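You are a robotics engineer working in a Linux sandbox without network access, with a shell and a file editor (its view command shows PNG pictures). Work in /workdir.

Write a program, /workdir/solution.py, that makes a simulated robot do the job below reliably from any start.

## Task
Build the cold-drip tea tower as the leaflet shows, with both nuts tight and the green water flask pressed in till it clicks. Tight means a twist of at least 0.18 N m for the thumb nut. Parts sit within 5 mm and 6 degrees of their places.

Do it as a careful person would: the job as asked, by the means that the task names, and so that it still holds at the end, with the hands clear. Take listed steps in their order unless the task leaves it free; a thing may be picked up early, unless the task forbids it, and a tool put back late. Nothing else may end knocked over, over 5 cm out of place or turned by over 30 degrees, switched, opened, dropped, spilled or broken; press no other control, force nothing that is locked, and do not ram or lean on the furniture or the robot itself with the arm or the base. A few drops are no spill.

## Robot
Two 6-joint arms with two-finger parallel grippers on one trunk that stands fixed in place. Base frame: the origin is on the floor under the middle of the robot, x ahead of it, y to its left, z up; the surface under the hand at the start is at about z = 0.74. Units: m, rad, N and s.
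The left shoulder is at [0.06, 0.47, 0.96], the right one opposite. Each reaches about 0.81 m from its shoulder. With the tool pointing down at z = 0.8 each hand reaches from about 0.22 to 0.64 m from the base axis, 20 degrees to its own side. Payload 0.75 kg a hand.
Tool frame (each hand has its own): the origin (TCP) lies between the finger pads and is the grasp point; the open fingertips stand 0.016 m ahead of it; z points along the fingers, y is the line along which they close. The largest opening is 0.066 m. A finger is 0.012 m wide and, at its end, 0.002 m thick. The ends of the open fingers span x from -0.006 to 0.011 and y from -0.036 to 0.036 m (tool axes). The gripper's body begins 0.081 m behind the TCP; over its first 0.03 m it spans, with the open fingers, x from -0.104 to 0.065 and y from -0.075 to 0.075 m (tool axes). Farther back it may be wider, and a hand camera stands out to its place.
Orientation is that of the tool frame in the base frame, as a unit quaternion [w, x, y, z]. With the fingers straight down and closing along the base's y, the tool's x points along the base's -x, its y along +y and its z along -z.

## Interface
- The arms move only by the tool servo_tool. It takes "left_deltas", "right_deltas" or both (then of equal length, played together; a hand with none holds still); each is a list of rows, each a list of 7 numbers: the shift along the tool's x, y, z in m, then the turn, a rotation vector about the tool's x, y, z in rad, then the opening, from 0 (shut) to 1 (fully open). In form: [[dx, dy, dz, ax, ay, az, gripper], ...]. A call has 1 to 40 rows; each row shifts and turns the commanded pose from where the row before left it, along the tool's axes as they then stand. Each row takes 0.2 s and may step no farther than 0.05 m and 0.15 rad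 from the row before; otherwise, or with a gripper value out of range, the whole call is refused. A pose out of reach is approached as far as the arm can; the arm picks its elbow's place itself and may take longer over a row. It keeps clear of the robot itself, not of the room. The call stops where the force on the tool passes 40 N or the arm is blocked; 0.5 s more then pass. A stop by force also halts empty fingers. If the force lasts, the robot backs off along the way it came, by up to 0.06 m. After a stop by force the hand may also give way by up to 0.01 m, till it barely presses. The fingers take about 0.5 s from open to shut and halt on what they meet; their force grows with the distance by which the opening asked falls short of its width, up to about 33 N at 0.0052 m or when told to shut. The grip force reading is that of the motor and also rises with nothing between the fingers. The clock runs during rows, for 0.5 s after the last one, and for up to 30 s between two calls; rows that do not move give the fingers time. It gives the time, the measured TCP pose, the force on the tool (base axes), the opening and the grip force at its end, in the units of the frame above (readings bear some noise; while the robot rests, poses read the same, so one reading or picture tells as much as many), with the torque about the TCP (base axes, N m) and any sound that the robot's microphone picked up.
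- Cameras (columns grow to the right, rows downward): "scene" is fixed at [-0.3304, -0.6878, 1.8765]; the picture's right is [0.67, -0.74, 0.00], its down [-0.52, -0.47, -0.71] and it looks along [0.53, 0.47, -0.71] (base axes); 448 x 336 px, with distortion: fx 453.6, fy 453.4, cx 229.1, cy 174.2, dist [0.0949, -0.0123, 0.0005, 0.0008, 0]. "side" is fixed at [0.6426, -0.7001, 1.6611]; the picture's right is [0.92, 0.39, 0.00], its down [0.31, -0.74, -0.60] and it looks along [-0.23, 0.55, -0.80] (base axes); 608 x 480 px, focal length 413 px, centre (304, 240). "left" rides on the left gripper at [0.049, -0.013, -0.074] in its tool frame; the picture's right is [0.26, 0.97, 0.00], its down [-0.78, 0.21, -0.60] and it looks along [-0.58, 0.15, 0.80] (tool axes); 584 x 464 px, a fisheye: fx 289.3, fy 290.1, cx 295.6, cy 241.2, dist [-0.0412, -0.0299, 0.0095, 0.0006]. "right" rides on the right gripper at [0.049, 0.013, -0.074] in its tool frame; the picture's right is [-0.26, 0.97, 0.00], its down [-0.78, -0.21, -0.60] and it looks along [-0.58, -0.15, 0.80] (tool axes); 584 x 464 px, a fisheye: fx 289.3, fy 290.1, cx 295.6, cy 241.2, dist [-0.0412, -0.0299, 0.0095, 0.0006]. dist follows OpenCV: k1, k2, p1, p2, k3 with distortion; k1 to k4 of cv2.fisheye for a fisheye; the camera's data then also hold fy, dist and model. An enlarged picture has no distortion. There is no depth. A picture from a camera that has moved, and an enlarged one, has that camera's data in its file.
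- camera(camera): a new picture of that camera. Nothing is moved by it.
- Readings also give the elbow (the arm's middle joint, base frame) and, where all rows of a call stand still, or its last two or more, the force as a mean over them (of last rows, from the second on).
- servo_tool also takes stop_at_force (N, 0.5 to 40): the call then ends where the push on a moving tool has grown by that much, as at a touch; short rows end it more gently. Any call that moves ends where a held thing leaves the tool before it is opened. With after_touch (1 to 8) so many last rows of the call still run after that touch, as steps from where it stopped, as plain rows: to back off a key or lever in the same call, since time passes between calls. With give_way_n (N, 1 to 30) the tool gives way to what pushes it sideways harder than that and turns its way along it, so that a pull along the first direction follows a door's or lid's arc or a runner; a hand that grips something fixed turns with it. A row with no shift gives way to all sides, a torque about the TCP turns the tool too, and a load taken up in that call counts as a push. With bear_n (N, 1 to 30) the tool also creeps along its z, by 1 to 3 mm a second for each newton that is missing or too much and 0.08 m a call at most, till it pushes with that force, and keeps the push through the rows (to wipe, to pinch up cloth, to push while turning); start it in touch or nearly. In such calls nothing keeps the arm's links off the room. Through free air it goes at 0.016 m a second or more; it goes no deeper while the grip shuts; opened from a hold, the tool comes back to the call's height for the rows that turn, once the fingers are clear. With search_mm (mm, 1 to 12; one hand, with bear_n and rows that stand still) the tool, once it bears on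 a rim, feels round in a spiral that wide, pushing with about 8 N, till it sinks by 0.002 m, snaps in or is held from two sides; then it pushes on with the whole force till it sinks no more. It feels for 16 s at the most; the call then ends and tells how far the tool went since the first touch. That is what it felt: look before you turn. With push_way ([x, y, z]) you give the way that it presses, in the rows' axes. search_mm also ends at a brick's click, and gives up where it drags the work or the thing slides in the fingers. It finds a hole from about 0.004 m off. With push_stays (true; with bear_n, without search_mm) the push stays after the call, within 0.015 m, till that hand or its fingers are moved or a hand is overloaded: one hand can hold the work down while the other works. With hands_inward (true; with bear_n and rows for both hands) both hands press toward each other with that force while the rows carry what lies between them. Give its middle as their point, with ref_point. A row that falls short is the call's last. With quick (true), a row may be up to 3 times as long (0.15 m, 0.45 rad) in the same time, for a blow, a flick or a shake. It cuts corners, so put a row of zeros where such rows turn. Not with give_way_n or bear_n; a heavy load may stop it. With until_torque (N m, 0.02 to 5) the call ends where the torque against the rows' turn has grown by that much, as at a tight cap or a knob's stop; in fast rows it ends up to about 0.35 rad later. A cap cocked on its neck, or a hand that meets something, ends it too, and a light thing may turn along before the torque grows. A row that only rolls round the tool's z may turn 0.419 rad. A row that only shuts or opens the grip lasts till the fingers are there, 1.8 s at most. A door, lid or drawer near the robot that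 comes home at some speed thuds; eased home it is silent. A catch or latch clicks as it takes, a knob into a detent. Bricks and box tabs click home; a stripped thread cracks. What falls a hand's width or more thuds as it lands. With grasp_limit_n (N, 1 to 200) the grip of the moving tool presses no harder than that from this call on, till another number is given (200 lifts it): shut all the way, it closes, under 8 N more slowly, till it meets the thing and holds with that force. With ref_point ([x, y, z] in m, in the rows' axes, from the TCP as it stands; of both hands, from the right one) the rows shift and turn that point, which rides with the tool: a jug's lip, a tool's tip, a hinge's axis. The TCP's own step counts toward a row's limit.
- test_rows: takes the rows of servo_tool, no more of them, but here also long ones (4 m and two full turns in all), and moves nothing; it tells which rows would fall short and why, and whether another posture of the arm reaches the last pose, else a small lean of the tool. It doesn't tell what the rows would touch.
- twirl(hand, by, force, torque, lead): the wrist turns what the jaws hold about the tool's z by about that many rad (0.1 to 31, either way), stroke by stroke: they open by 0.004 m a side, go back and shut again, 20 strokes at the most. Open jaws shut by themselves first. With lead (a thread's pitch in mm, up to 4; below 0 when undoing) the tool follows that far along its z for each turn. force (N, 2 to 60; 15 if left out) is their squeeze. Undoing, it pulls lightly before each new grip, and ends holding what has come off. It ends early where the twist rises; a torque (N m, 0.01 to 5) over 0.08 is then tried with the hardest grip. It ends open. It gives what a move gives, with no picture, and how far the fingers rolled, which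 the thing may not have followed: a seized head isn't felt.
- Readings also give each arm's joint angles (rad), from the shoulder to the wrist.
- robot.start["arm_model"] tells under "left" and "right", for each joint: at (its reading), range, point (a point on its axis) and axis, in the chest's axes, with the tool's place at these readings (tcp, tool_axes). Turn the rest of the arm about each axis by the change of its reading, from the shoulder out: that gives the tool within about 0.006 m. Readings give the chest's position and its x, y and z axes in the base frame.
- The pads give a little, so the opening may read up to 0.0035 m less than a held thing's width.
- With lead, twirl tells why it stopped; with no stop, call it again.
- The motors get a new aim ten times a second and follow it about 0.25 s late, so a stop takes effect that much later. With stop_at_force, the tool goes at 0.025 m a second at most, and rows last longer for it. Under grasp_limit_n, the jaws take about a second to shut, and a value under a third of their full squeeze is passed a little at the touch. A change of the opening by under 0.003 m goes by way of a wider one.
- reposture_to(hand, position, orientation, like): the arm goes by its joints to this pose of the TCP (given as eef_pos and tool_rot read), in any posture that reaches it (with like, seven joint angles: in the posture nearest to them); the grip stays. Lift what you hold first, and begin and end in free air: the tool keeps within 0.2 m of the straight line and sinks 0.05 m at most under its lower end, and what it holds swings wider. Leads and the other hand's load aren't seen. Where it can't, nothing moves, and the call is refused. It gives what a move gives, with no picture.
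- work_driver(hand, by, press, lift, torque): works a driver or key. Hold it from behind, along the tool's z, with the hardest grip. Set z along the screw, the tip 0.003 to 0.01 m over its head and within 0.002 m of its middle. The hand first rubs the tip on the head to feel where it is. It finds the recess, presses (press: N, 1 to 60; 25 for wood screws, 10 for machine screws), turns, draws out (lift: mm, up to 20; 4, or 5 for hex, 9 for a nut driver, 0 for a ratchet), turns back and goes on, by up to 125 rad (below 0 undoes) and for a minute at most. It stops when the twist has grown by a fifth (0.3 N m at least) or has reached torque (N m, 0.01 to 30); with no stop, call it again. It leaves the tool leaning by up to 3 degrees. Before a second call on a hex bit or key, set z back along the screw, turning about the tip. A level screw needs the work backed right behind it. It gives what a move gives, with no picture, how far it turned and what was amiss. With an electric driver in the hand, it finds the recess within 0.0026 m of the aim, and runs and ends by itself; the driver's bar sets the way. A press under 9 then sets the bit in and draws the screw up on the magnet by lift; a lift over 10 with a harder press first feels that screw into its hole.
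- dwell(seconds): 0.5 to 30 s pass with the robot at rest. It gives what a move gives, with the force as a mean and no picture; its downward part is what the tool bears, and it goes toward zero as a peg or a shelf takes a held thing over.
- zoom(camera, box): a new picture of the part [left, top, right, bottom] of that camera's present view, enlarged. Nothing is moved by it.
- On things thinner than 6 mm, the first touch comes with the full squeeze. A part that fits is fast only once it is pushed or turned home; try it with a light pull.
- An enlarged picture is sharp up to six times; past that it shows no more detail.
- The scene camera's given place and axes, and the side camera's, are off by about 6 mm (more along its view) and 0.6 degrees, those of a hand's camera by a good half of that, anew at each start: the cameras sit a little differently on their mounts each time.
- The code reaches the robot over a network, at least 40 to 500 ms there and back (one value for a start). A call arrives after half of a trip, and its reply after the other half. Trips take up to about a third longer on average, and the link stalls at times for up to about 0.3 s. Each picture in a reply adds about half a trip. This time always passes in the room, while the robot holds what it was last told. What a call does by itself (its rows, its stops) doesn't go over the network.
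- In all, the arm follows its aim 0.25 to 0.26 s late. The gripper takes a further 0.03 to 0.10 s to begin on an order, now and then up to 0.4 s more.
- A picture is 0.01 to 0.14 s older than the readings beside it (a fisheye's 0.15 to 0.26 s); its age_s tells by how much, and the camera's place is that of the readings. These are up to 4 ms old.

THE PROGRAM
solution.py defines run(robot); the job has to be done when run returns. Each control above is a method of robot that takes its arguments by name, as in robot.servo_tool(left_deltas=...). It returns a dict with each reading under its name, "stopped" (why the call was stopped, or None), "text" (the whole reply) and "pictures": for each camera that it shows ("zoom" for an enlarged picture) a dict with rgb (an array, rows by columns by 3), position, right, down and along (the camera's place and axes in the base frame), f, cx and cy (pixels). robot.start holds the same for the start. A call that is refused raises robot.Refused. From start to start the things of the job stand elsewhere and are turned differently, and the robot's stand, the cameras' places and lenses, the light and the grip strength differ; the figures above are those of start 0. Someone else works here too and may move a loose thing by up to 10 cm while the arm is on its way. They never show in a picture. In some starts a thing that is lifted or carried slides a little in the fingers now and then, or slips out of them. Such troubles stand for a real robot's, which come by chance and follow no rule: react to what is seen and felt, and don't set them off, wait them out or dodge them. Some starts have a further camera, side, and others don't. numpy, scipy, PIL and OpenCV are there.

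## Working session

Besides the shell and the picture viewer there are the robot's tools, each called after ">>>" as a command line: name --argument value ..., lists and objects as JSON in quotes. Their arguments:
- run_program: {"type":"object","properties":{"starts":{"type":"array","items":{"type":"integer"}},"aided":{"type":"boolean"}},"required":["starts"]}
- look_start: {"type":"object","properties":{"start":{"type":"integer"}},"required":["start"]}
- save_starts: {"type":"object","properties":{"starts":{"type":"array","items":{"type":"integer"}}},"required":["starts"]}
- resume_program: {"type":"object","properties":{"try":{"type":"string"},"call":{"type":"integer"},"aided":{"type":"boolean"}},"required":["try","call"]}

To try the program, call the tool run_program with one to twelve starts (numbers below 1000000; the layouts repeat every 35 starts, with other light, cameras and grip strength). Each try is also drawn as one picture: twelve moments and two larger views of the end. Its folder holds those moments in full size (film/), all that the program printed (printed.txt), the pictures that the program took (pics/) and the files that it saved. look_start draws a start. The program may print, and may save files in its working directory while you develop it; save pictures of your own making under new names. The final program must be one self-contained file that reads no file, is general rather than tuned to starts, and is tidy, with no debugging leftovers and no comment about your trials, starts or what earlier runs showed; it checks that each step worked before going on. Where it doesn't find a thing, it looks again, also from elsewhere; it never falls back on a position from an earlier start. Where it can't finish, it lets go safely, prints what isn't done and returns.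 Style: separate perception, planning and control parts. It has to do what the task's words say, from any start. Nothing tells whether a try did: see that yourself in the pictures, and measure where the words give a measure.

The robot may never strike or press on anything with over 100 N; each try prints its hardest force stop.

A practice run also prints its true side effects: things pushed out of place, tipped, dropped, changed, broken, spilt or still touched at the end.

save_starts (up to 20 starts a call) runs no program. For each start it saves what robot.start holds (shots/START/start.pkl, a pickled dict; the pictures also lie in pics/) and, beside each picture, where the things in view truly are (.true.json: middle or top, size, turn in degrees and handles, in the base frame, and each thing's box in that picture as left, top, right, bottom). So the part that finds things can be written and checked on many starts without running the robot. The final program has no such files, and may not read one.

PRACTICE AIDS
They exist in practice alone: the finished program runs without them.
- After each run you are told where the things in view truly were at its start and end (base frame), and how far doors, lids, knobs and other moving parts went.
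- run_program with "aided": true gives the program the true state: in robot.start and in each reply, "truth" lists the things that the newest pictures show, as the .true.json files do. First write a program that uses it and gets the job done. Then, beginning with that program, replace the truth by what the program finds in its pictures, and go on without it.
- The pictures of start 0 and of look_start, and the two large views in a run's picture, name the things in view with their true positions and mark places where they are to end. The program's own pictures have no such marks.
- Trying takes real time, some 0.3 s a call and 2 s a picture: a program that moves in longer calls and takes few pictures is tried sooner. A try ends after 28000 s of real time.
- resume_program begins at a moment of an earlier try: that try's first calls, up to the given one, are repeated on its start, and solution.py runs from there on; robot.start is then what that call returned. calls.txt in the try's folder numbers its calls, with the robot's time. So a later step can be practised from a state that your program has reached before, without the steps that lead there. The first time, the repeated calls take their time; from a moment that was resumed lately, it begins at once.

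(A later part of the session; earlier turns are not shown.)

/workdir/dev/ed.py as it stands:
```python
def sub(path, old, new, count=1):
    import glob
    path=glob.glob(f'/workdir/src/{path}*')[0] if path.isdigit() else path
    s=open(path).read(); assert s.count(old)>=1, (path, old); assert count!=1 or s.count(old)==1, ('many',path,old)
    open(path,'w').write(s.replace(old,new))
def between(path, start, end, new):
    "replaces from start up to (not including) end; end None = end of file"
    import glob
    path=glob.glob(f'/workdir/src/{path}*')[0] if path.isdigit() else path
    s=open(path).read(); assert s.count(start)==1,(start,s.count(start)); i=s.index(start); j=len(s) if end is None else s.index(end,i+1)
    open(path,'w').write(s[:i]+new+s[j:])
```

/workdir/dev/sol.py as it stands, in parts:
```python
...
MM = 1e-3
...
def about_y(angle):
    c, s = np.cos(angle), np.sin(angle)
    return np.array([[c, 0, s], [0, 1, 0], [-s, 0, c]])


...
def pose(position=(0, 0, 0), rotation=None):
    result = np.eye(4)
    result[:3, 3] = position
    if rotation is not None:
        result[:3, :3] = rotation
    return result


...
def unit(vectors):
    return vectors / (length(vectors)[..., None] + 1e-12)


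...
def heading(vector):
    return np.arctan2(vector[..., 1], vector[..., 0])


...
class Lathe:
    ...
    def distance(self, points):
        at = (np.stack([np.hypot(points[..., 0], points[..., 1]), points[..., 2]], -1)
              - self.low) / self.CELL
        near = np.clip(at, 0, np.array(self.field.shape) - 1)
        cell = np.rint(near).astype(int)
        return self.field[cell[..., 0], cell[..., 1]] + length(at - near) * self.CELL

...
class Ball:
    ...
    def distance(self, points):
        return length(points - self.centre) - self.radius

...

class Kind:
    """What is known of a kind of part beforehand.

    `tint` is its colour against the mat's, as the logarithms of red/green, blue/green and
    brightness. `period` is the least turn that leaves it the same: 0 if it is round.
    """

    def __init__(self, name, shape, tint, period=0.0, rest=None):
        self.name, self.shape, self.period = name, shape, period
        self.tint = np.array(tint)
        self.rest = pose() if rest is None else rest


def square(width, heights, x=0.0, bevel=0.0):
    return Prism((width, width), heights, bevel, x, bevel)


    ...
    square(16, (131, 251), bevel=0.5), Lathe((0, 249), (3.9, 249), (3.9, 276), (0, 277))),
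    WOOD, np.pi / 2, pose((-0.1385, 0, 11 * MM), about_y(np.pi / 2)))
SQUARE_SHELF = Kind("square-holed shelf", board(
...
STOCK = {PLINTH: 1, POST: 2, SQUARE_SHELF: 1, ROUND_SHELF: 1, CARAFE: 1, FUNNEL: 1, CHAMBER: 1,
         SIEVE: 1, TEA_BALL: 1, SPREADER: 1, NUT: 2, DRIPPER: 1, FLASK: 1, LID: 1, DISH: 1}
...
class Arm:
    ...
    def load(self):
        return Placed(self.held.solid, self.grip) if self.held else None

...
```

```bash
cd /workdir; cat src/60_control.py src/65_hands.py src/70_job.py
```

```text
# ======================================================================================
# Control: one arm
# ======================================================================================

class Arm:
    """Moves one arm by its readings.

    The joints are soft and stick: each one sags, and moves only once its command has gained
    a `lead` as large as its friction. Fine moves allow for that and are corrected one by one.
    """

    FRICTION = np.array([2.7, 19, 7.6, 2.6, 4, 3.1]) * 1e-3
    STRAIGHT_WRIST = 0.15

    def __init__(self, robot, side):
        self.robot, self.side = robot, side
        self.signs = np.array([-1, 1, 1, -1, 1, -1]) if side == "left" else np.ones(6)
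        start, picture = robot.start, robot.start["pictures"][side]
        self.command = self._pose_read(start)
        mount = inverse(self.command) @ self._camera_read(picture)
        mount[:3, 3] = 0.0485, -0.0129 * SIDES[side], -0.074
        self.picture_offset = picture["position"] - carry(self.command, mount[:3, 3])
        self.chain = Chain(side, (0.06, 0.47 * SIDES[side], 0.96), mount)
        self.sag, self.lead = np.array([0, 25, 5, 0, 2, 0]) * 1e-3, np.zeros(6)
        self.adrift = True
        self.opening, self.held, self.grip, self.heard = 1.0, None, None, ""
        self._read(start)

    # ---- readings

    def _pose_read(self, reply):
        rotation = Rotation.from_quat(np.roll(reply[f"{self.side}_tool_rot"], -1))
        return pose(reply[f"{self.side}_eef_pos"], rotation.as_matrix())

    @staticmethod
    def _camera_read(picture):
        axes = np.c_[picture["right"], picture["down"], picture["along"]]
        return pose(picture["position"], Rotation.from_matrix(axes).as_matrix())

    def _read(self, reply):
        """Takes a reply's readings; the tool's position refines the rounded joint angles."""
        q = np.delete(reply[f"{self.side}_joint angles"], 2) * self.signs
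        weights = np.repeat([6.0, 0.6], 3)
        slopes = self.chain.jacobian(q) * weights[:, None]
        miss = difference(self._pose_read(reply), self.chain.motor_pose(q)) * weights
        self.q = q + np.linalg.solve(slopes.T @ slopes + np.eye(6), slopes.T @ miss)
        self.gap = reply[f"{self.side}_finger_gap"]
        self.force = np.array(reply.get(f"{self.side}_mean force", reply[f"{self.side}_force"]))
        self.moment = np.array(reply[f"{self.side}_moment"])
        self.heard += "".join(line for line in reply["text"].splitlines() if "sound" in line.lower())
        if self.held:
            self.held.frame = self.tool @ self.grip

    def hold(self, thing):
        """From now on the thing, as it stands, moves with the tool."""
        self.held, self.grip = thing, inverse(self.tool) @ thing.frame

    @property
    def load(self):
        return Placed(self.held.solid, self.grip) if self.held else None

    @property
    def tool(self):
        return self.chain.tool(self.q)

    @property
    def state(self):
        return self.chain, self.q, self.gap

    def look(self, other):
        picture = self.robot.camera(camera=self.side)["pictures"][self.side]
        tool = pose(-self.picture_offset) @ self._camera_read(picture) @ inverse(self.chain.mount)
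        q = self.chain.motor_joints(tool, self.q[4] < 0)
        self.q = self.q if np.isnan(q).any() else self.q + wrap(q - self.q)
        return View(picture, Station(self.state, other.state))

    def look_closely(self, other, spots):
        """A whole picture and, if it shows the spots, an enlarged one of them."""
        view = self.look(other)
        pixels = view.project(spots)
        pixels = pixels[view.shows(pixels, 30)]
        if not len(pixels):
            return [view]
        area = np.r_[pixels.min(0) - 20, pixels.max(0) + 20].astype(int).tolist()
        picture = self.robot.zoom(camera=self.side, box=area)["pictures"]["zoom"]
        return [view, View(picture, view.station)]

    # ---- commands

    def _stuck(self, lead):
        return np.clip(lead, -self.FRICTION, self.FRICTION)

    def send(self, poses, pace=0.03, rest=0, **options):
        """Leads the command through these poses, at most `pace` a row, and then rests."""
        aims = self.chain.motor_joints(np.array([self.command, *poses]), self.q[4] < 0)
        rows = []
        for goal, change in zip(poses, np.nan_to_num(wrap(np.diff(aims, axis=0)))):
            axes, way = self.command[:3, :3], goal[:3, 3] - self.command[:3, 3]
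            swing = turn_of(axes.T @ goal[:3, :3])
            count = int(max(length(way) / pace, length(swing) / min(0.14, 5 * pace))) + 1
            rows += [[*way @ axes @ turn(swing * k / count) / count, *swing / count, self.opening]
                     for k in range(count)]
            self.command, self.lead = goal, self._stuck(self.lead + change)
        rows = np.array(rows + [[0] * 6 + [self.opening]] * rest, float).round(7).tolist()
        for first in range(0, len(rows), 40):
            reply = self.robot.servo_tool(**{f"{self.side}_deltas": rows[first:first + 40]}, **options)
            self._read(reply)
            if reply["stopped"] or "out of reach" in reply["text"]:
                self.command = self.chain.motor_pose(self.q - self.sag + self.lead)
                self.adrift = True
                raise Setback(f"the {self.side} arm stopped: {reply['stopped'] or 'out of reach'}")

    def _reposture(self, q):
        goal = self.chain.motor_pose(q)
        orientation = np.roll(Rotation.from_matrix(goal[:3, :3]).as_quat(), 1)
        try:
            self._read(self.robot.reposture_to(
                hand=self.side, position=goal[:3, 3].tolist(), orientation=orientation.tolist(),
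                like=np.insert(q * self.signs, 2, 0).tolist()))
        except self.robot.Refused as refusal:
            raise Setback(f"the {self.side} arm can't change its posture: {refusal}") from None
        self.command, self.adrift = goal, False

    def travel(self, path, pace=0.04, rest=0):
        """Goes through the postures by the joints; a straight wrist is passed by reposturing."""
        if self.adrift:
            self._reposture(self.q - self.sag)
        aims = []
        for start, end in itertools.pairwise([self.q, *path]):
            lead = self.FRICTION * np.tanh((end - start) / 0.01) - self.sag
            stops = [self.chain.motor_pose(q) for q in np.linspace(start, end, 9)]
            twists = np.array([difference(b, a) for a, b in itertools.pairwise(stops)])
            count = 8.3 * max(length(twists[:, :3]).max() / pace,
                              length(twists[:, 3:]).max() / min(0.14, 5 * pace))
            aims += list(np.linspace(start, end, int(count) + 2)[1:] + lead)
        poses, previous, skipped = [], self.q, False
        for q in np.clip(aims, JOINT_LOW + 0.02, JOINT_HIGH - 0.02):
            if abs(q[4]) < self.STRAIGHT_WRIST:
                skipped = True
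                continue
            if skipped or q[4] * previous[4] < 0:
                self.send(poses, pace)
                self._reposture(q)
                poses = []
            else:
                poses.append(self.chain.motor_pose(q))
            previous, skipped = q, False
        self.send(poses, pace, rest)
        self.sag += np.repeat([0.7, 0.3], 3) * (wrap(self.q - previous) + self.lead - self.sag)

    def set_gap(self, gap, force=200):
        self.opening = float(np.clip(gap / FULL_GAP, 0, 1))
        self.send([], rest=2, grasp_limit_n=force)

    # ---- fine moves

    @property
    def borne(self):
        """The upward force on the tool, judged by its moment about the shoulder."""
        lever = self.tool[:3, 3] - self.chain.shoulder
        return self.force[2] - lever[2] * (self.force[:2] @ lever[:2]) / (lever[:2] @ lever[:2])

    def miss(self, goal, point):
        """The shift of a point of the tool, and the turn, that are left to the goal."""
        return difference(goal @ pose(point), self.tool @ pose(point))

    def _order(self, wanted, point):
        """The twist of the command that should give this twist of a point of the tool.

        Turns of the command are followed coarsely, so it only shifts if that will do.
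        """
        to_joints = np.linalg.inv(self.chain.jacobian(self.q, point))
        to_tool = self.chain.jacobian(self.q + self.chain.zero_errors(), point)
        low, high = np.minimum(self.lead, -0.6 * self.FRICTION), np.maximum(self.lead, 0.6 * self.FRICTION)
        for turning in (wanted[3:].any(), True):
            order = wanted.copy()
            for _ in range(60):
                lead = self.lead + to_joints @ order
                short = wanted - to_tool @ (lead - np.clip(lead, low, high))
                order += 0.6 * np.repeat([1, turning], 3) * short
            if length(short[3:]) < 0.016:
                break
        return order, lead

    def nudge(self, shift, swing=(0, 0, 0), point=(0, 0, 0), pace=0.015, rest=0):
        """Shifts a point of the tool and turns the tool about it; returns how far it went."""
        q, start, base = self.q, carry(self.tool, point), self.chain.base()[:3, :3]
        order, lead = self._order(np.r_[shift @ base, swing @ base], point)
        self.send([nudged(self.command @ pose(point), order) @ inverse(pose(point))], pace, rest)
        if length(shift) < 10 * MM:
            moved = self.q - q
            lead = np.clip(lead - moved, -1.3 * self.FRICTION, 1.3 * self.FRICTION)
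            self.lead = lead + 0.5 * (np.abs(moved) > 0.002) * (np.sign(moved) * self.FRICTION - lead)
        return carry(self.tool, point) - start

    def rise(self, height, rest=0):
        """Lifts the tool straight up."""
        self.nudge(UP * 3 * MM)
        self.nudge(UP * (height - 3 * MM), rest=rest)

    def lower(self, goal, point, tolerance=np.inf, turn_tolerance=np.inf, stride=8 * MM, push=3.5):
        """Brings a point of the tool down to where it is at the goal, keeping it plumb above.

        It sinks only while it is about within the tolerances of the plumb line and of the
        goal's turn, and stops where it bears on something with `push`. Returns the height
        that is left.
        """
        ahead = 0
        for attempt in range(16 + int(4 * abs(self.miss(goal, point)[2]) / stride)):
            miss = self.miss(goal, point)
            aside, left, turned = length(miss[:2]), -miss[2], length(miss[3:])
            easing = 1 + attempt / 16
            askew = turned > turn_tolerance * easing
            if left < 1.2 * MM and aside < tolerance * easing and not askew:
                break
            if ahead > 12 * MM + 1.5 * MM * push or self.borne > push + 2 * (ahead < MM):
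                break
            sink = min(left, stride) * (left > 1.2 * MM and aside < 2 * tolerance * easing + left / 8)
            went = self.nudge(np.r_[miss[:2] * (aside > tolerance / 2), -sink], miss[3:] * askew, point)
            ahead = 0 if -went[2] > max(0.6 * sink, 1.2 * MM) else ahead + sink + went[2]
        return -self.miss(goal, point)[2]


# ======================================================================================
# Control: both arms among the parts
# ======================================================================================

PARKED = np.array([0, -0.3, 1.6, 0, 1.5, 0])
PAD = np.array([3, 0, 9]) * MM


def upright(frame):
    """`frame`, turned about its origin the shortest way till its z points up."""
    swing = np.cross(frame[:3, 2], UP)
    return nudged(frame, np.r_[0, 0, 0, unit(swing) * np.arctan2(length(swing), frame[2, 2])])


class Hands:
    """Takes parts, carries them and sets them down, with the arms clear of each other."""

    def __init__(self, robot):
        self.arms = {side: Arm(robot, side) for side in SIDES}
        chains = {side: arm.chain for side, arm in self.arms.items()}
        self.scene = Scene(chains.values())
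        self.planner = Planner(self.scene, chains)

    def other(self, arm):
        return next(other for other in self.arms.values() if other is not arm)

    def body(self, arm):
        return arm_pieces(*arm.state)

    def move(self, arm, goal, rest=0):
        obstacles = self.planner.obstacles(arm.held) + self.body(self.other(arm))
        arm.travel(Clearance(arm.chain, arm.gap, obstacles, arm.load).path(arm.q, goal), rest=rest)

    def park(self, arm):
        if np.abs(arm.q - PARKED).max() > 0.1:
            self.move(arm, PARKED)

    def make_room(self, arm, postures):
        """Parks the other arm if it is near to where this one is going."""
        clearance = Clearance(arm.chain, FULL_GAP, self.body(self.other(arm)), arm.load, floor=0)
        if any(clearance.at(q) < clearance.PLENTY for q in postures):
            self.park(self.other(arm))

    def column(self, stance):
        """The postures in which an arm comes down to a stance."""
        tools = np.array([raised(stance.tool, height) for height in np.linspace(stance.rise, 0, 3)])
        return self.arms[stance.side].chain.joints(tools, stance.flipped)

    def hover(self, stance):
        """Brings an arm above a stance."""
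        arm, column = self.arms[stance.side], self.column(stance)
        self.make_room(arm, column)
        self.move(arm, column[0], rest=2)
        return arm

    def take(self, thing, stance):
        arm, width = self.arms[stance.side], stance.grasp.width
        arm.opening = opening_for(width) / FULL_GAP
        self.hover(stance)
        expected, hold = thing.frame, inverse(thing.frame) @ stance.tool
        if not self.scene.confirm(thing, [arm.look(self.other(arm))]):
            raise Setback(f"the {thing.kind.name} is no longer where it was")
        if not thing.kind.period:
            thing.frame = pose(thing.frame[:3, 3], expected[:3, :3])
        goal = thing.frame @ hold
        arm.lower(raised(goal, stance.rise - 25 * MM), PAD, 2 * MM, 0.02, 15 * MM)
        if arm.lower(goal, PAD, 1.2 * MM, stride=12 * MM) > 3 * MM:
            raise Setback(f"the fingers don't get round the {thing.kind.name}")
        arm.set_gap(0, 10 if thing.kind is TEA_BALL else 200)
        if not -5 * MM < arm.gap - width < 2 * MM:
            raise Setback(f"the fingers missed the {thing.kind.name}")
        aside = arm.tool[:3, 1] * (arm.tool[:3, 1] @ arm.miss(goal, PAD)[:3])
        thing.frame = pose(-aside) @ thing.frame
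        arm.hold(thing)
        arm.rise(stance.rise)

    def let_go(self, arm, stance):
        arm.nudge(UP * np.clip(arm.force[2] - 1, 0, 30) * 0.8 * MM)
        arm.held = None
        arm.set_gap(opening_for(stance.grasp.width))

    def set_down(self, thing, stance):
        arm = self.hover(stance)
        goal = stance.part @ inverse(arm.grip)
        arm.lower(raised(goal, 8 * MM), PAD, 4 * MM, 0.02, 15 * MM)
        arm.lower(raised(goal, -10 * MM), PAD, stride=4 * MM)
        self.let_go(arm, stance)
        thing.frame = stance.part
        arm.rise(stance.rise, rest=2)
        if not self.scene.confirm(thing, [arm.look(self.other(arm))]):
            raise Setback(f"the {thing.kind.name} isn't where it was set down")


# ======================================================================================
# Job: fitting one part
# ======================================================================================

class Fitting:
    """One arm holds a part over its seat and puts it in; the other one watches."""

    def __init__(self, hands, step, thing, stance):
        self.hands, self.step, self.thing, self.stance = hands, step, thing, stance
        self.arm, self.depth = hands.arms[stance.side], step.depth * MM
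        self.watcher = hands.other(self.arm)

    def entry(self):
        """Points round the place where the part meets its seat."""
        seat, skin = self.hands.planner.seat(self.step), self.thing.solid.skin
        foot = thinned(skin[skin[:, 2] < 12 * MM], 12 * MM)
        return np.vstack([carry(raised(seat, self.step.depth * MM + up), foot) for up in (3 * MM, 20 * MM)])

    def take_places(self):
        hands = self.hands
        hands.hover(self.stance)
        sweep = [piece for q in hands.column(self.stance)
                 for piece in arm_pieces(self.arm.chain, q, FULL_GAP)]
        posture = hands.planner.viewpoint(
            self.watcher.side, self.watcher.gap, self.entry(),
            hands.planner.obstacles(self.thing) + sweep, self.arm.chain.camera(self.arm.q)[:3, 3])
        if posture is not None:
            hands.move(self.watcher, posture, rest=2)

    def measure(self):
        """Measures the part anew; returns how far it is aside of its seat, above it and turned."""
        self.arm.send([], rest=1)
        views = [self.arm.look(self.watcher)] + self.watcher.look_closely(self.arm, self.entry())
        self.hands.scene.measure_at_tower(self.thing, views, self.arm.tool @ pose(PAD))
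        if self.arm.held:
            self.arm.hold(self.thing)
        return self.offset()

    def offset(self):
        twist = difference(self.thing.frame, self.seat())
        return length(twist[:2]), twist[2], length(twist[3:])

    def seat(self):
        """Where the part belongs, turned as little as may be from how it is turned now."""
        seat, axes = self.hands.planner.seat(self.step), upright(self.thing.frame)[:3, :3]
        if self.thing.kind.period:
            axes = about_z(wrap(heading(seat[:3, 0]) - heading(axes[:, 0]), self.thing.kind.period)) @ axes
        return pose(seat[:3, 3], axes)

    def goal(self, height):
        return raised(self.seat(), height) @ inverse(self.arm.grip)

    @property
    def foot(self):
        return self.arm.grip[:3, 3]

    def align(self):
        """Brings the part to just above its entry, plumb and upright."""
        for _ in range(4):
            aside, height, turned = self.measure()
            if aside < 1.5 * MM and turned < 0.02 and height < self.depth + 8 * MM:
                return
            if height < self.depth + 3 * MM:
                self.arm.rise(self.depth + 12 * MM - height)
            self.arm.lower(self.goal(self.depth + 5 * MM), self.foot, 0.8 * MM, 0.012)

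    def sink(self):
        """Lowers the part till it bears on something."""
        arm, entered = self.arm, self.depth - 2 * MM
        if self.offset()[1] > self.depth + 1.5 * MM:
            if arm.lower(self.goal(entered), self.foot, 0.4 * MM, stride=2.5 * MM, push=2.5) > 1.2 * MM:
                return
        if self.offset()[1] > 25 * MM and arm.lower(self.goal(entered - 8 * MM), self.foot, stride=3 * MM) < 2 * MM:
            if arm.lower(self.goal(8 * MM), self.foot, 2 * MM, 0.025) > 2 * MM:
                return
        arm.lower(self.goal(-8 * MM), self.foot, stride=3 * MM)

    def insert(self):
        """Puts the part in; where it catches on a rim, eases it toward the middle."""
        self.align()
        for attempt in range(12):
            self.sink()
            aside, height, turned = self.measure()
            if height < 2 * MM:
                return
            if aside > 2.5 * MM or turned > 0.06 or attempt % 4 == 3:
                self.arm.rise(10 * MM)
                self.align()
            else:
                miss = self.arm.miss(self.goal(height), self.foot)
                feel = about_z(2.4 * attempt)[:, 0] * 0.3 * MM
                self.arm.nudge(miss[:3] + unit(miss[:3] + feel) * 0.7 * MM, miss[3:] * (turned > 0.015), self.foot)
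        raise Setback(f"the {self.thing.kind.name} doesn't go in")

    def withdraw(self):
        self.hands.let_go(self.arm, self.stance)
        if self.thing.kind is POST:
            self.arm.nudge(-self.arm.tool[:3, 2] * 50 * MM)
        else:
            self.arm.rise(35 * MM)

    def run(self):
        self.take_places()
        if self.thing.kind is TEA_BALL:
            self.align()
            self.arm.lower(self.goal(0), self.foot, 1 * MM, stride=4 * MM)
            self.withdraw()
            self.thing.frame = raised(self.seat(), -51 * MM)
            return
        if self.thing.kind is FLASK:
            self.align()
            self.sink()
            self.measure()
            self.arm.lower(self.goal(-8 * MM), self.foot, 3 * MM, stride=3 * MM, push=25)
            self.measure()
        else:
            self.insert()
        self.withdraw()
        self.measure()


# ======================================================================================
# Job: the whole tower
# ======================================================================================

SURVEY = (
    (0.36, 0.40, 1.00, 0.2, -0.2, 0.6), (0.52, 0.35, 1.01, -0.3, -0.2, 0.5),
    (0.51, 0.50, 1.05, -0.7, 0, 0.8), (0.52, 0.49, 1.05, -1.3, -0.2, -0.1),
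    (0.52, 0.22, 0.96, -1.5, -0.1, 0.6), (0.48, 0.15, 0.97, -1.5, 0.9, 0.2),
    (0.54, 0.04, 0.97, -0.2, 0.6, 0.6), (0.46, 0.03, 1.00, -0.4, 0.7, -0.9),
    (0.39, 0.13, 0.96, -1.6, -0.2, -0.8), (0.46, 0.18, 0.99, 0.7, -0.6, 0.9),
    (0.31, 0.21, 1.03, -0.4, 1.0, 0.5), (0.49, 0.47, 1.01, -0.6, 0.9, -0.7))


class Job:
    def __init__(self, robot):
        self.hands = Hands(robot)
        self.scene, self.planner = self.hands.scene, self.hands.planner

    def survey(self):
        """Pictures of the whole table from both hands."""
        views = []
        for side, arm in self.hands.arms.items():
            other, mirror = self.hands.other(arm), SIDES[side]
            self.hands.park(other)
            for x, y, z, azimuth, tilt, roll in SURVEY:
                tool = pose((x, mirror * y, z), aimed(mirror * azimuth, tilt, mirror * roll))
                self.hands.move(arm, arm.chain.motor_joints(tool), rest=2)
                views.append(arm.look(other))
        return views

    def take_stock(self):
        self.scene.take_stock(self.survey())
        self.scene.built = self.scene.all_of(PLINTH)

    def do(self, step):
        thing = next(thing for thing in self.scene.all_of(step.kind) if thing not in self.scene.built)
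        for _ in range(4):
            take, put, final = self.planner.transfer(thing, step)
            self.hands.take(thing, take)
            if final:
                Fitting(self.hands, step, thing, put).run()
                self.scene.built.append(thing)
                return
            self.hands.set_down(thing, put)

    def run(self):
        if not self.scene.built:
            self.take_stock()
        for step in STEPS[len(self.scene.built) - 1:]:
            self.do(step)


def run(robot):
    Job(robot).run()
```

```bash
cd /workdir; cat dev/hooks.py dev/show.py dev/ed.py dev/offline.py; cat dev/draw.py dev/util.py
```

```text
"development instruments: logs, overlays, checkpoints"
import os
os.environ['OMP_NUM_THREADS']=os.environ['OPENBLAS_NUM_THREADS']='1'
import sys, time, pickle, json, functools, traceback, shutil, numpy as np, cv2
import sol as S, draw, util
from sol import *
cv2.setNumThreads(1)
np.set_printoptions(precision=1,suppress=True,linewidth=200)
class G: calls=0; t=0; depth=0; job=None; truth={}; n=0; t0=time.time(); f=None; opt={}
def log(*a):
    if G.f is None: G.f=open('log.txt','w')
    print(f'{G.calls:4d} {G.t:5.0f} '+' '*G.depth,*a,file=G.f,flush=True)
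class Proxy:
    def __init__(s,r): s.r=r;s.start=r.start;s.Refused=r.Refused
    def __getattr__(s,n):
        def f(**k):
            G.calls+=1
            try: r=getattr(s.r,n)(**k)
            except s.r.Refused as e: log('REFUSED',n,e);raise
            G.t=r.get('time',G.t)
            extra=[l for l in r['text'].split('\n') if l and not l.startswith(('left_','right_','chest','time','truth','left joints allow','right joints allow'))]
            if n not in('camera','zoom') and (extra or r['stopped']): log('TEXT',n,r['stopped'],extra)
            if 'truth' in r: G.truth=r['truth']
            G.last=r
            return r
        return f
def wrapm(cls,name,before=None,after=None):
    if not hasattr(cls,name): return
    old=getattr(cls,name)
    @functools.wraps(old)
    def f(*a,**k):
        if before: before(*a,**k)
        G.depth+=1
        try: r=old(*a,**k)
        except Setback as e:
            if not hasattr(e,'seen'): e.seen=1;log('SETBACK',name,e)
            raise
        finally: G.depth-=1
        if after: after(r,*a,**k)
        return r
    setattr(cls,name,f)
def state(job):
    sc=job.scene
    return dict(things=[(t.kind.name,t.frame) for t in sc.things],built=[sc.things.index(t) for t in sc.built],
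        furniture=[(p.solid.corners,p.frame) for p in sc.furniture],cal=(sc.calibration.mean,sc.calibration.information),
        arms={h:dict({k:v for k,v in a.__dict__.items() if k not in('robot','chain','held')},chain=(a.chain.mount,a.chain.errors,a.chain.shoulder),held=sc.things.index(a.held) if a.held in sc.things else None) for h,a in job.hands.arms.items()},
        calls=G.calls,extra={k:v for k,v in job.__dict__.items() if isinstance(v,(int,float,str,set))})
def restore(st,robot=None):
    K={k.name:k for k in STOCK};things=[Thing(K[n],f) for n,f in st['things']]
    def init(a,robot,h):
        d=dict(st['arms'][h]);m,e,sh=d.pop('chain');a.lead=np.zeros(6);a.adrift=True;a.__dict__.update(d);a.robot=robot;a.chain=Chain(h,sh,m);a.chain.errors=np.r_[e,np.zeros(len(a.chain.errors)-len(e))]
        a.held=None if d['held'] is None else things[d['held']]
    old=Arm.__init__;Arm.__init__=init
    try: job=Job(robot)
    finally: Arm.__init__=old
    sc=job.scene;sc.things=things;sc.built=[things[i] for i in st['built']];sc.furniture=[Placed(Hull(c/MM),f) for c,f in st['furniture']]
    sc.calibration.mean,sc.calibration.information=st['cal'];job.__dict__.update(st['extra']);G.calls=st['calls']
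    return job
def packviews(views):
    sts=list(dict.fromkeys(v.station for v in views))
    return dict(stations=[(s.chain.side,s.q,s.gap,s.other[1],s.other[2]) for s in sts],
      views=[(sts.index(v.station),cv2.imencode('.jpg',v.rgb,[1,97,cv2.IMWRITE_JPEG_SAMPLING_FACTOR,cv2.IMWRITE_JPEG_SAMPLING_FACTOR_444])[1],v.focal,v.centre+.5,v.fisheye) for v in views])
def unpackviews(d,job):
    C={h:a.chain for h,a in job.hands.arms.items()};O={'left':'right','right':'left'}
    sts=[Station((C[h],q,g),(C[O[h]],q2,g2)) for h,q,g,q2,g2 in d['stations']]
    return [View(dict(rgb=cv2.imdecode(j,1),f=f[0],fy=f[1],cx=c[0],cy=c[1],dist=k,model='fisheye' if k is not None else None),sts[i]) for i,j,f,c,k in d['views']]
def record(tag,views,**k):
    os.makedirs('m',exist_ok=True);G.n+=1
    pickle.dump(dict(state=state(G.job),views=packviews(views),truth=G.truth,**k),open(f'm/{G.calls:04d}_{tag}.pkl','wb'))
def load(path):
    d=pickle.load(open(path,'rb'));job=restore(d['state']);return d,job,unpackviews(d['views'],job)
def checkpoint(tag):
    os.makedirs('ck',exist_ok=True);pickle.dump(state(G.job),open(f'ck/{G.calls}.pkl','wb'));log('CHECKPOINT',tag,f'real {time.time()-G.t0:.0f} cpu {time.process_time():.0f}')
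def short(t): return t.kind.name.split()[-1] if 'shelf' not in t.kind.name else t.kind.name[:5]
def desc(s):
    T=s.tool;q=G.job.planner.chains[s.side].joints(T,s.flipped)
    return f"{s.side[0]} c{s.cost:.1f} t{np.degrees(np.arccos(-T[2,2]))*(1 if T[2,0]<=0 else -1):.0f} at {np.round(T[:3,3]*1e3).astype(int)} q{q}"
def true_of(t):
    T=G.truth['things'] if isinstance(G.truth,dict) and 'things' in G.truth else G.truth
    c=[x for x in T or [] if t.kind.name in x['name']]
    if not c: return ''
    x=min(c,key=lambda x:length(t.middle-x['centre']));return f"true {np.array(x['centre'])*1e3} y{x.get('yaw')} t{x.get('tilt')}"+(str({k:v for k,v in x.items() if k not in('name','centre','yaw','box','size','boxes','tilt','foot_top_z')} or ''))
def install():
    wrapm(Job,'do',lambda j,st,*a:checkpoint(f'STEP {st.kind.name}'))
    wrapm(Scene,'take_stock',lambda s,v:record('stock',v),lambda r,s,v:log('missing',[k.name for k in s.missing()]))
    wrapm(Planner,'transfer',None,lambda r,*a,**k:log('plan',desc(r[0]),'>',desc(r[1]),r[2]))
    def c0(s,t,v,*a,**k):
        G.before=t.frame
        if s.built: record('confirm_'+short(t),v,thing=(t.kind.name,t.frame))
    wrapm(Scene,'confirm',c0,lambda r,s,t,v,*a,**k:log('confirm',short(t),r,np.round(G.support,2).tolist(),difference(t.frame,G.before)*1e3,t.middle*1e3))
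    wrapm(Fit,'support',None,lambda r,*a:setattr(G,'support',r))
    def m0(s,t,v,*a,**k): G.before=t.frame;record('tower_'+short(t),v,thing=s.things.index(t),args=a,kw=k)
    wrapm(Scene,'measure_at_tower',m0)
    wrapm(Fitting,'measure',None,lambda r,f,*a,**k:log('measure',short(f.thing),np.round(G.support,2).tolist(),'change',difference(f.thing.frame,G.before)*1e3,'off seat',difference(f.thing.frame,f.seat())*1e3,true_of(f.thing)))
    wrapm(Arm,'lower',None,lambda r,a,g,p,*x,**k:log('lower',a.side[0],'miss',a.miss(g,p)*1e3,'F',a.force))
    wrapm(Arm,'square_up',None,lambda r,a,g,p,*x,**k:log('square',a.side[0],'miss',a.miss(g,p)*1e3))
    wrapm(Arm,'set_gap',None,lambda r,a,*x,**k:log('gap',a.side[0],x,f'{a.gap*1e3:.1f}'))
    wrapm(Arm,'travel',None,lambda r,a,p,*x,**k:log('travel',a.side[0],len(p),'dq',(a.q-p[-1])*1e3))
    wrapm(Arm,'_reposture',None,lambda r,a,q:log('reposture',a.side[0],'dq',(a.q-q)*1e3))
    wrapm(Arm,'nudge',None,lambda r,a,w,sw=(0,0,0),*x,**k:log('. nudge',a.side[0],w@about_z(a.q[0])*1e3,np.array(sw)*1e3 if np.any(sw) else '','went',r@about_z(a.q[0])*1e3,'F',a.force@about_z(a.q[0]),f'{a.borne:.1f}'))
def run(robot,resume=None,body=None):
    shutil.copy('/workdir/dev/sol.py','sol_used.py');install();robot=Proxy(robot)
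    G.job=job=restore(pickle.load(open(resume,'rb')),robot) if resume else Job(robot)
    try: body(job) if body else job.run()
    except BaseException: log(traceback.format_exc());print(traceback.format_exc()[-600:])
    checkpoint('END')
"show.py run call [call..]: refits and draws recorded measurements"
from hooks import *
import glob
def refit(path):
    d,job,views=load(path);sc=job.scene
    if 'tower' in path: th=sc.things[d['thing']];r=sc.measure_at_tower(th,views,*d.get('args',()),**d.get('kw',{}));show=list(dict.fromkeys([th]+sc.built))
    else:
        th=Thing({k.name:k for k in STOCK}[d['thing'][0]],d['thing'][1]);sc.things=[t for t in sc.things if not(t.kind is th.kind and np.allclose(t.frame,th.frame))];r=sc.confirm(th,views);show=[th]+sc.things
    return d,job,views,th,r,show
if __name__=='__main__':
  ims=[];lab=[];raw='raw' in sys.argv;size=600 if 'big' in sys.argv else 460
  for c in [a for a in sys.argv[2:] if a.isdigit()]:
    path=glob.glob(f'/workdir/runs/{sys.argv[1]}/m/{int(c):04d}*')[0]
    d,job,views,th,r,show=refit(path)
    if len(views)==3 and 'all' not in sys.argv: views=views[::2]
    if 'zoom' in sys.argv: views=views[-1:]
    for v in views: ims.append(draw.overlay(v,show,job.scene.things,None if 'full' in sys.argv else carry(th.frame,th.solid.skin),size,30,raw));lab.append(f'{c} {short(th)} {np.round(r,2)}')
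  util.sheet(ims,min(len(ims),3 if size==600 else 4),labels=lab)
def sub(path, old, new, count=1):
    import glob
    path=glob.glob(f'/workdir/src/{path}*')[0] if path.isdigit() else path
    s=open(path).read(); assert s.count(old)>=1, (path, old); assert count!=1 or s.count(old)==1, ('many',path,old)
    open(path,'w').write(s.replace(old,new))
def between(path, start, end, new):
    "replaces from start up to (not including) end; end None = end of file"
    import glob
    path=glob.glob(f'/workdir/src/{path}*')[0] if path.isdigit() else path
    s=open(path).read(); assert s.count(start)==1,(start,s.count(start)); i=s.index(start); j=len(s) if end is None else s.index(end,i+1)
    open(path,'w').write(s[:i]+new+s[j:])
"plans all steps on the saved layouts"
from old import *
import lay,time,sys
def scene_of(i):
    C=chains(pickle.load(open('/workdir/shots/0/start.pkl','rb')));sc=Scene(C.values())
    for t in lay.truth(i):
        k=[k for k in STOCK if k.name in t['name']][0];yaw=np.radians(t['yaw']+(90 if k is POST else 0))
        th=Thing(k,pose([*t['centre'][:2],.74],about_z(yaw))@k.rest@pose([0,.006*(k is DRIPPER),0]));sc.things.append(th)
    p=sc.all_of(PLINTH)[0];sc.built=[p];x,y=p.frame[:2,3]
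    sc.furniture[1:]=[Placed(box((0,150),(-210,210),(0,300)),pose([max(.69,x+.16),y+.27,.74],about_y(.48)))]
    return sc,C
def desc(P,s):
    T=s.tool;q=P.chains[s.side].joints(T,s.flipped)
    return f"{s.cost:.1f} t{np.degrees(np.arccos(-T[2,2]))*(1 if T[2,0]<=0 else -1):.0f}{'F' if s.flipped else ''}"
if __name__=='__main__':
  for i in map(int,sys.argv[1:]):
    sc,C=scene_of(i);P=Planner(sc,C);out=[];t0=time.time()
    if sc.missing(): print('missing',[k.name for k in sc.missing()])
    for st in STEPS:
        c=[t for t in sc.all_of(st.kind) if t not in sc.built]
        if not c: c=[Thing(st.kind,pose([.4,-.6,.74]))];sc.things+=c
        th=c[0];s=st.kind.name.split()[-1][:4]+':'
        for k in range(3):
            try: a,b,fin=P.transfer(th,st)
            except Setback as e: s+='FAIL';break
            s+=f'[{a.side[0]} {desc(P,a)}>{desc(P,b)}]';th.frame=b.part
            if fin: break
        th.frame=P.seat(st);sc.built.append(th);out.append(s)
        if st.kind is TEA_BALL: th.frame=raised(th.frame,-.051)
        if st.kind is NUT: th.frame=raised(th.frame,-.011)
    print(i,f'{time.time()-t0:.0f}s',*out,flush=True)
import numpy as np, cv2
import sol as S
from sol import *
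def overlay(view, things, screens, crop=None, size=420, pad=12, raw=False):
    outs=outlines_of(things,[view],screens)
    pts=[(view.project(carry(o.thing.frame,o.points)),o.support()) for o in outs]
    H,W=view.rgb.shape[:2]
    if crop is None: c=np.array([W/2,H/2]);r=W/2
    else:
        P=view.project(crop);lo=np.clip(P.min(0),0,[W,H]);hi=np.clip(P.max(0),0,[W,H]);c=(lo+hi)/2;r=(hi-lo).max()/2+pad
    k=size/(2*r);M=np.array([[k,0,size/2-k*c[0]],[0,k,size/2-k*c[1]]])
    im=cv2.warpAffine(view.rgb,M,(size,size),flags=cv2.INTER_CUBIC)
    im=(255*(im/255.)**.7).astype(np.uint8)
    if not raw:
      for P,s in pts:
        for p,v in zip(P@M[:,:2].T+M[:,2],s):
            cv2.circle(im,(int(p[0]*8),int(p[1]*8)),7,(0,255,0) if v>.5 else (255,0,0),-1,cv2.LINE_AA,3)
    return im
import numpy as np, cv2
def sheet(ims,cols,path='/tmp/a.png',size=None,labels=None):
    if size: ims=[cv2.resize(i,(size,int(size*i.shape[0]/i.shape[1])),interpolation=cv2.INTER_AREA) for i in ims]
    h=max(i.shape[0] for i in ims);w=max(i.shape[1] for i in ims);rows=-(-len(ims)//cols)
    W=np.zeros((rows*h,cols*w,3),np.uint8)
    for k,i in enumerate(ims):
        y,x=k//cols*h,k%cols*w
        W[y:y+i.shape[0],x:x+i.shape[1]]=i if i.ndim==3 else i[...,None]
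        if labels: cv2.putText(W,str(labels[k]),(x+3,y+14),0,.45,(255,255,0),1)
    cv2.imwrite(path,W[...,::-1])
def plot(panels,path='/tmp/a.png',w=1800,h=130):
    ims=[]
    for name,series in panels:
        im=np.full((h,w,3),255,np.uint8);lo=min(np.nanmin(s) for s in series);hi=max(np.nanmax(s) for s in series)+1e-9
        Y=lambda v:h-4-(np.asarray(v)-lo)/(hi-lo)*(h-8)
        cv2.line(im,(0,int(Y(0))),(w,int(Y(0))),(200,200,200));im[-1]=0
        for s,c in zip(series,[(0,0,0),(0,0,255),(0,160,0),(255,0,0),(200,0,200),(0,160,200)]):
            cv2.polylines(im,[np.int32(np.c_[np.linspace(0,w-1,len(s)),Y(s)]*8)],False,c,1,cv2.LINE_AA,3)
        cv2.putText(im,f'{name} {lo:.3g}..{hi:.3g}',(3,12),0,.45,(120,0,0));ims.append(im)
    cv2.imwrite(path,np.vstack(ims))
```

```bash
cd /workdir; ./lg 015 314 | head -50; ls runs/015_start12 runs/015_start12/m runs/015_start12/film; tail -15 runs/015_start12/calls.txt | cut -c1-200
```

```text
 316 363 measure squar [0.81, 626.0] change [-1.7 0.1 -0.2 1.2 -4.9 17.4] off seat [-0.6 0 -0.6 -1.5 20.3 1.9] true [480 -50 886] y90.0 t0
 316 363 CHECKPOINT STEP leaf chamber real 211 cpu 9
 316 363 plan l c0.1 t-60 at [318 245 800] q[-0.3 0.7 1.8 -0.9 1.5 -0.4] > l c0.7 t-60 at [472 -40 942] q[-1.1 0.7 1.2 1.1 0.8 1.7] True
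 317 370 travel l 2 dq [-0.5 -4.9 6.5 7.2 -7.4 -1.9]
 318 370 confirm chamber True [0.87, 160.0] [-0.2 0.3 -0 -0.2 0.2 -185.9] [310.1 239.3 777.4]
 319 371  nudge l [1.8 -0.5 -15] went [0.5 -0.4 -14.6] F [-2.8 -0.1 1.5] 0.6
 320 372  nudge l [1.3 -0.1 -9.5] went [1.6 0.3 -9.1] F [-3.3 0.1 1] -0.1
 320 372 lower l miss [-0.4 -0.2 -0.4 -5.8 -1.8 1] F [-3.1 1 1]
 321 373  nudge l [0 0 -12] went [-0.6 0 -11.5] F [-2.4 1 1.4] 0.4
 322 373  nudge l [0 0 -12] went [0.1 -0.2 -12.5] F [-2.4 0.8 2] 0.9
 323 374  nudge l [0 0 -8.4] went [0.7 0.1 -8.5] F [-2.9 0.6 1.8] 0.5
 323 374 lower l miss [-0.6 -0.1 0 -2 -3.7 4.8] F [-2.6 1.4 1.8]
 324 376 gap l (0, 200) 52.7
 325 377  nudge l [0 0 3] went [-0.6 0.3 0.1] F [2.7 -1 -4.2] -2.9
 326 378  nudge l [0 0 54] went [1.2 0.1 53.4] F [3.3 0.3 -2.2] -1.3
 327 379 TEXT servo_tool stopped in row 3 (left hand): the held thing left the tool; the commanded pose is now the measured one ['stopped in row 3 (left hand): the held thing left the tool; the comman
 327 379 SETBACK travel the right arm stopped: stopped in row 3 (left hand): the held thing left the tool; the commanded pose is now the measured one
 327 379 Traceback (most recent call last):
 File "/workdir/dev/hooks.py", line 104, in run
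 try: body(job) if body else job.run()
 ~~~~~~~^^
 File "/workdir/dev/sol.py", line 2038, in run
 self.do(step)
 ~~~~~~~^^^^^^
 File "/workdir/dev/hooks.py", line 34, in f
 try: r=old(*a,**k)
 ~~~^^^^^^^^
 File "/workdir/dev/sol.py", line 2029, in do
 Fitting(self.hands, step, thing, put).run()
 ~~~~~~~~~~~~~~~~~~~~~~~~~~~~~~~~~~~~~~~~~^^
 File "/workdir/dev/sol.py", line 1970, in run
 self.take_places()
 ~~~~~~~~~~~~~~~~^^
 File "/workdir/dev/sol.py", line 1888, in take_places
 hands.hover(self.stance)
 ~~~~~~~~~~~^^^^^^^^^^^^^
 File "/workdir/dev/sol.py", line 1826, in hover
 self.make_room(arm, column)
 ~~~~~~~~~~~~~~^^^^^^^^^^^^^
 File "/workdir/dev/sol.py", line 1816, in make_room
 self.park(self.other(arm))
 ~~~~~~~~~^^^^^^^^^^^^^^^^^
 File "/workdir/dev/sol.py", line 1810, in park
 self.move(arm, PARKED)
 ~~~~~~~~~^^^^^^^^^^^^^
 File "/workdir/dev/sol.py", line 1806, in move
 arm.travel(Clearance(arm.chain, arm.gap, obstacles, arm.load).path(arm.q, goal), rest=rest)
 ~~~~~~~~~~^^^^^^^^^^^^^^^^^^^^^^^^^^^^^^^^^^^^^^^^^^^^^^^^^^^^^^^^^^^^^^^^^^^^^^^^^^^^^^^^^
 File "/workdir/dev/hooks.py", line 34, in f
 try: r=old(*a,**k)
runs/015_start12:
calls.txt
ck
film
film.png
log.txt
m
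pics
printed.txt
sol_used.py
solution.py

runs/015_start12/film:
00_80s.png
01_92s.png
02_110s.png
03_123s.png
04_148s.png
05_165s.png
06_195s.png
07_220s.png
08_260s.png
09_292s.png
10_347s.png
11_379s.png

runs/015_start12/m:
0250_confirm_squar.pkl
0268_tower_squar.pkl
0278_tower_squar.pkl
0308_tower_squar.pkl
0316_tower_squar.pkl
0318_confirm_chamber.pkl
313 363.4 s servo_tool
314 363.4 s camera
315 363.6 s camera
316 363.7 s zoom
317 369.9 s servo_tool
318 370.0 s camera
319 371.1 s servo_tool
320 371.8 s servo_tool
321 372.6 s servo_tool
322 373.4 s servo_tool
323 374.2 s servo_tool
324 375.9 s servo_tool
325 376.6 s servo_tool
326 378.0 s servo_tool
327 379.2 s servo_tool
```

View /workdir/runs/015_start12/film.png

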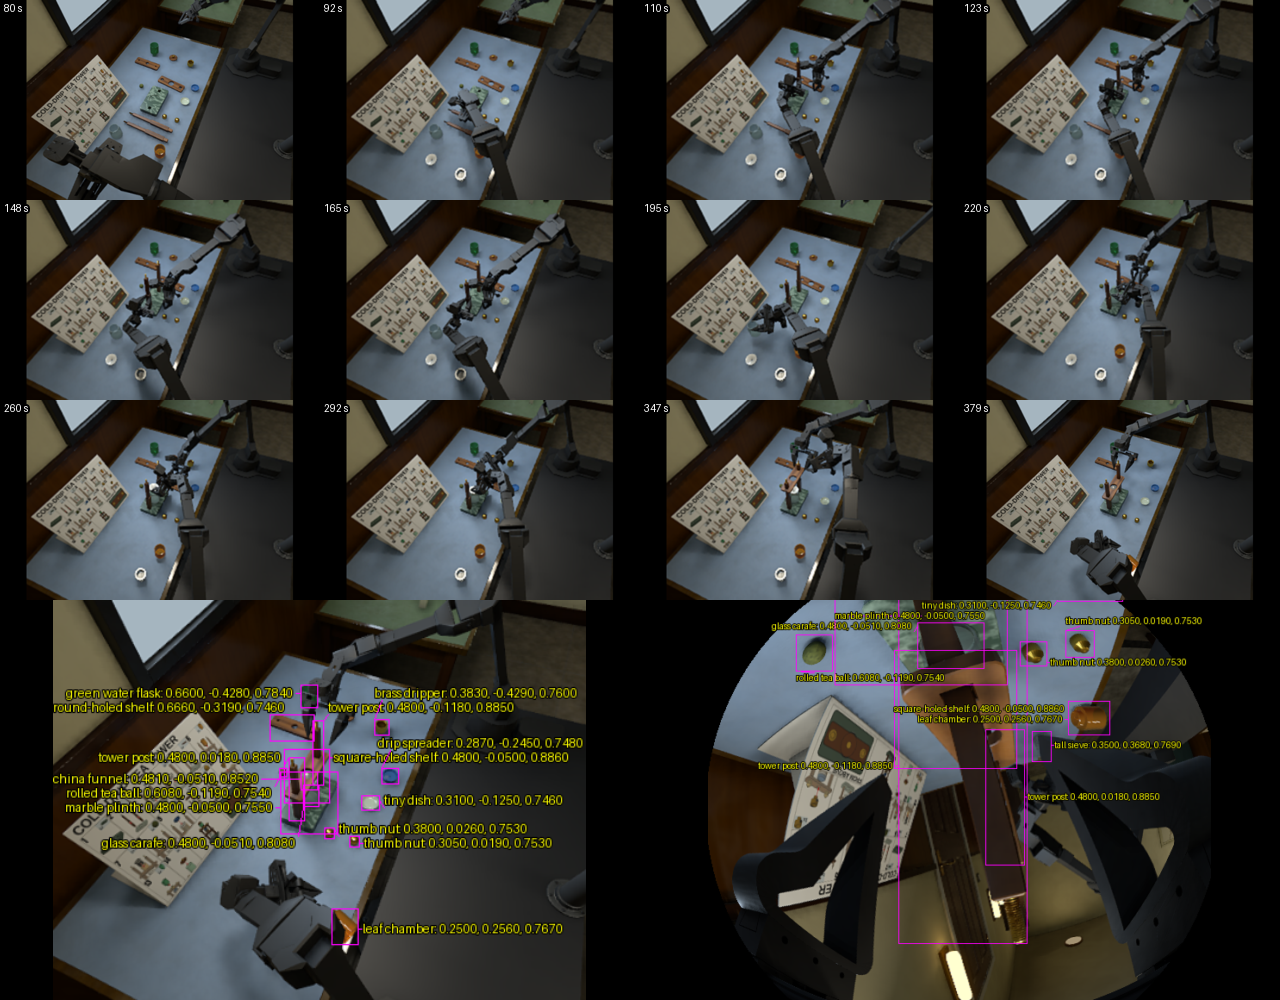

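```bash
cd /workdir; cat > /tmp/e1.py <<'EOF'
from ed import *
# ---- rests
between('20','class Kind:','def square(','''def resting(shape, tilt):
    """The pose in which a shape, tilted about its y, touches the floor with its middle over the origin."""
    axes = about_y(tilt)
    return pose((-(axes @ shape.middle)[0], 0, -(shape.skin @ axes[2]).min()), axes)


class Kind:
    """What is known of a kind of part beforehand.

    `tint` is its colour against the mat's, as the logarithms of red/green, blue/green and
    brightness. `period` is the least turn that leaves it the same: 0 if it is round.
    `rest` is how it is laid out on the table.
    """

    def __init__(self, name, shape, tint, period=0.0, tilt=0.0):
        self.name, self.shape, self.period = name, shape, period
        self.tint, self.rest = np.array(tint), resting(shape, tilt)

    @functools.cached_property
    def rests(self):
        """All the ways in which it may come to lie after a fall."""
        if 0 < self.period < 2 * np.pi or isinstance(self.shape.solids[0], Ball):
            return [self.rest]
        section = np.mgrid[-0.04:0:0.5 * MM, 0:1, 0:0.1:0.5 * MM].reshape(3, -1).T
        section = section[self.shape.distance(section) <= 0][:, ::2]
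        centre = [0, np.average(section[:, 1], weights=section[:, 0])]
        outline = np.vstack([section, section * [-1, 1]]) - centre
        corners = outline[ConvexHull(outline).vertices]
        sides = unit(np.roll(corners, -1, 0) - corners)
        steady = np.maximum((unit(corners) * sides).sum(1), -(unit(np.roll(corners, -1, 0)) * sides).sum(1)) < -0.12
        return [resting(self.shape, tilt) for tilt in np.sort(heading(sides[steady])) if tilt > -0.01]


''')
sub('20',"WOOD, np.pi / 2, pose((-0.1385, 0, 11 * MM), about_y(np.pi / 2)))","WOOD, np.pi / 2, tilt=np.pi / 2)")
EOF
./p /tmp/e1.py; ./p -c "
from sol import *
for k in STOCK: print(k.name,[int(np.degrees(np.arctan2(r[0,2],r[2,2]))) for r in k.rests], k.rest[:3,3].round(4))
import pickle
st=pickle.load(open('runs/015_start12/ck/327.pkl','rb'));print({h:(a['gap'],a['opening']) for h,a in st['arms'].items()}, st['arms']['right']['heard'])
"; grep TEXT runs/015*/log.txt | cut -c150-600
```

```text
marble plinth [0] [-0.  0. -0.]
post [90] [-0.1385  0.      0.011 ]
square-holed shelf [0] [-0.  0. -0.]
round-holed shelf [0] [-0.  0. -0.]
glass carafe [0, 90, 180] [-0.  0. -0.]
china funnel [0, 180] [-0.  0. -0.]
leaf chamber [0, 90, 180] [-0.  0. -0.]
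sieve [0, 83, 180] [-0.  0. -0.]
tea ball [0] [-0.  0. -0.]
drip spreader [0, 180] [-0.  0. -0.]
thumb nut [0, 90, 130, 180] [-0.  0. -0.]
brass dripper [0, 53, 90, 180] [-0.  0. -0.]
green water flask [0, 90, 180] [-0.  0. -0.]
walnut lid [0, 147, 180] [-0.  0. -0.]
tiny dish [0, 180] [-0.  0. -0.]
{'left': (0.0533, 0.0), 'right': (0.0664, 1.0)} 
 3 (left hand): the held thing left the tool; the commanded pose is now the measured one']
```

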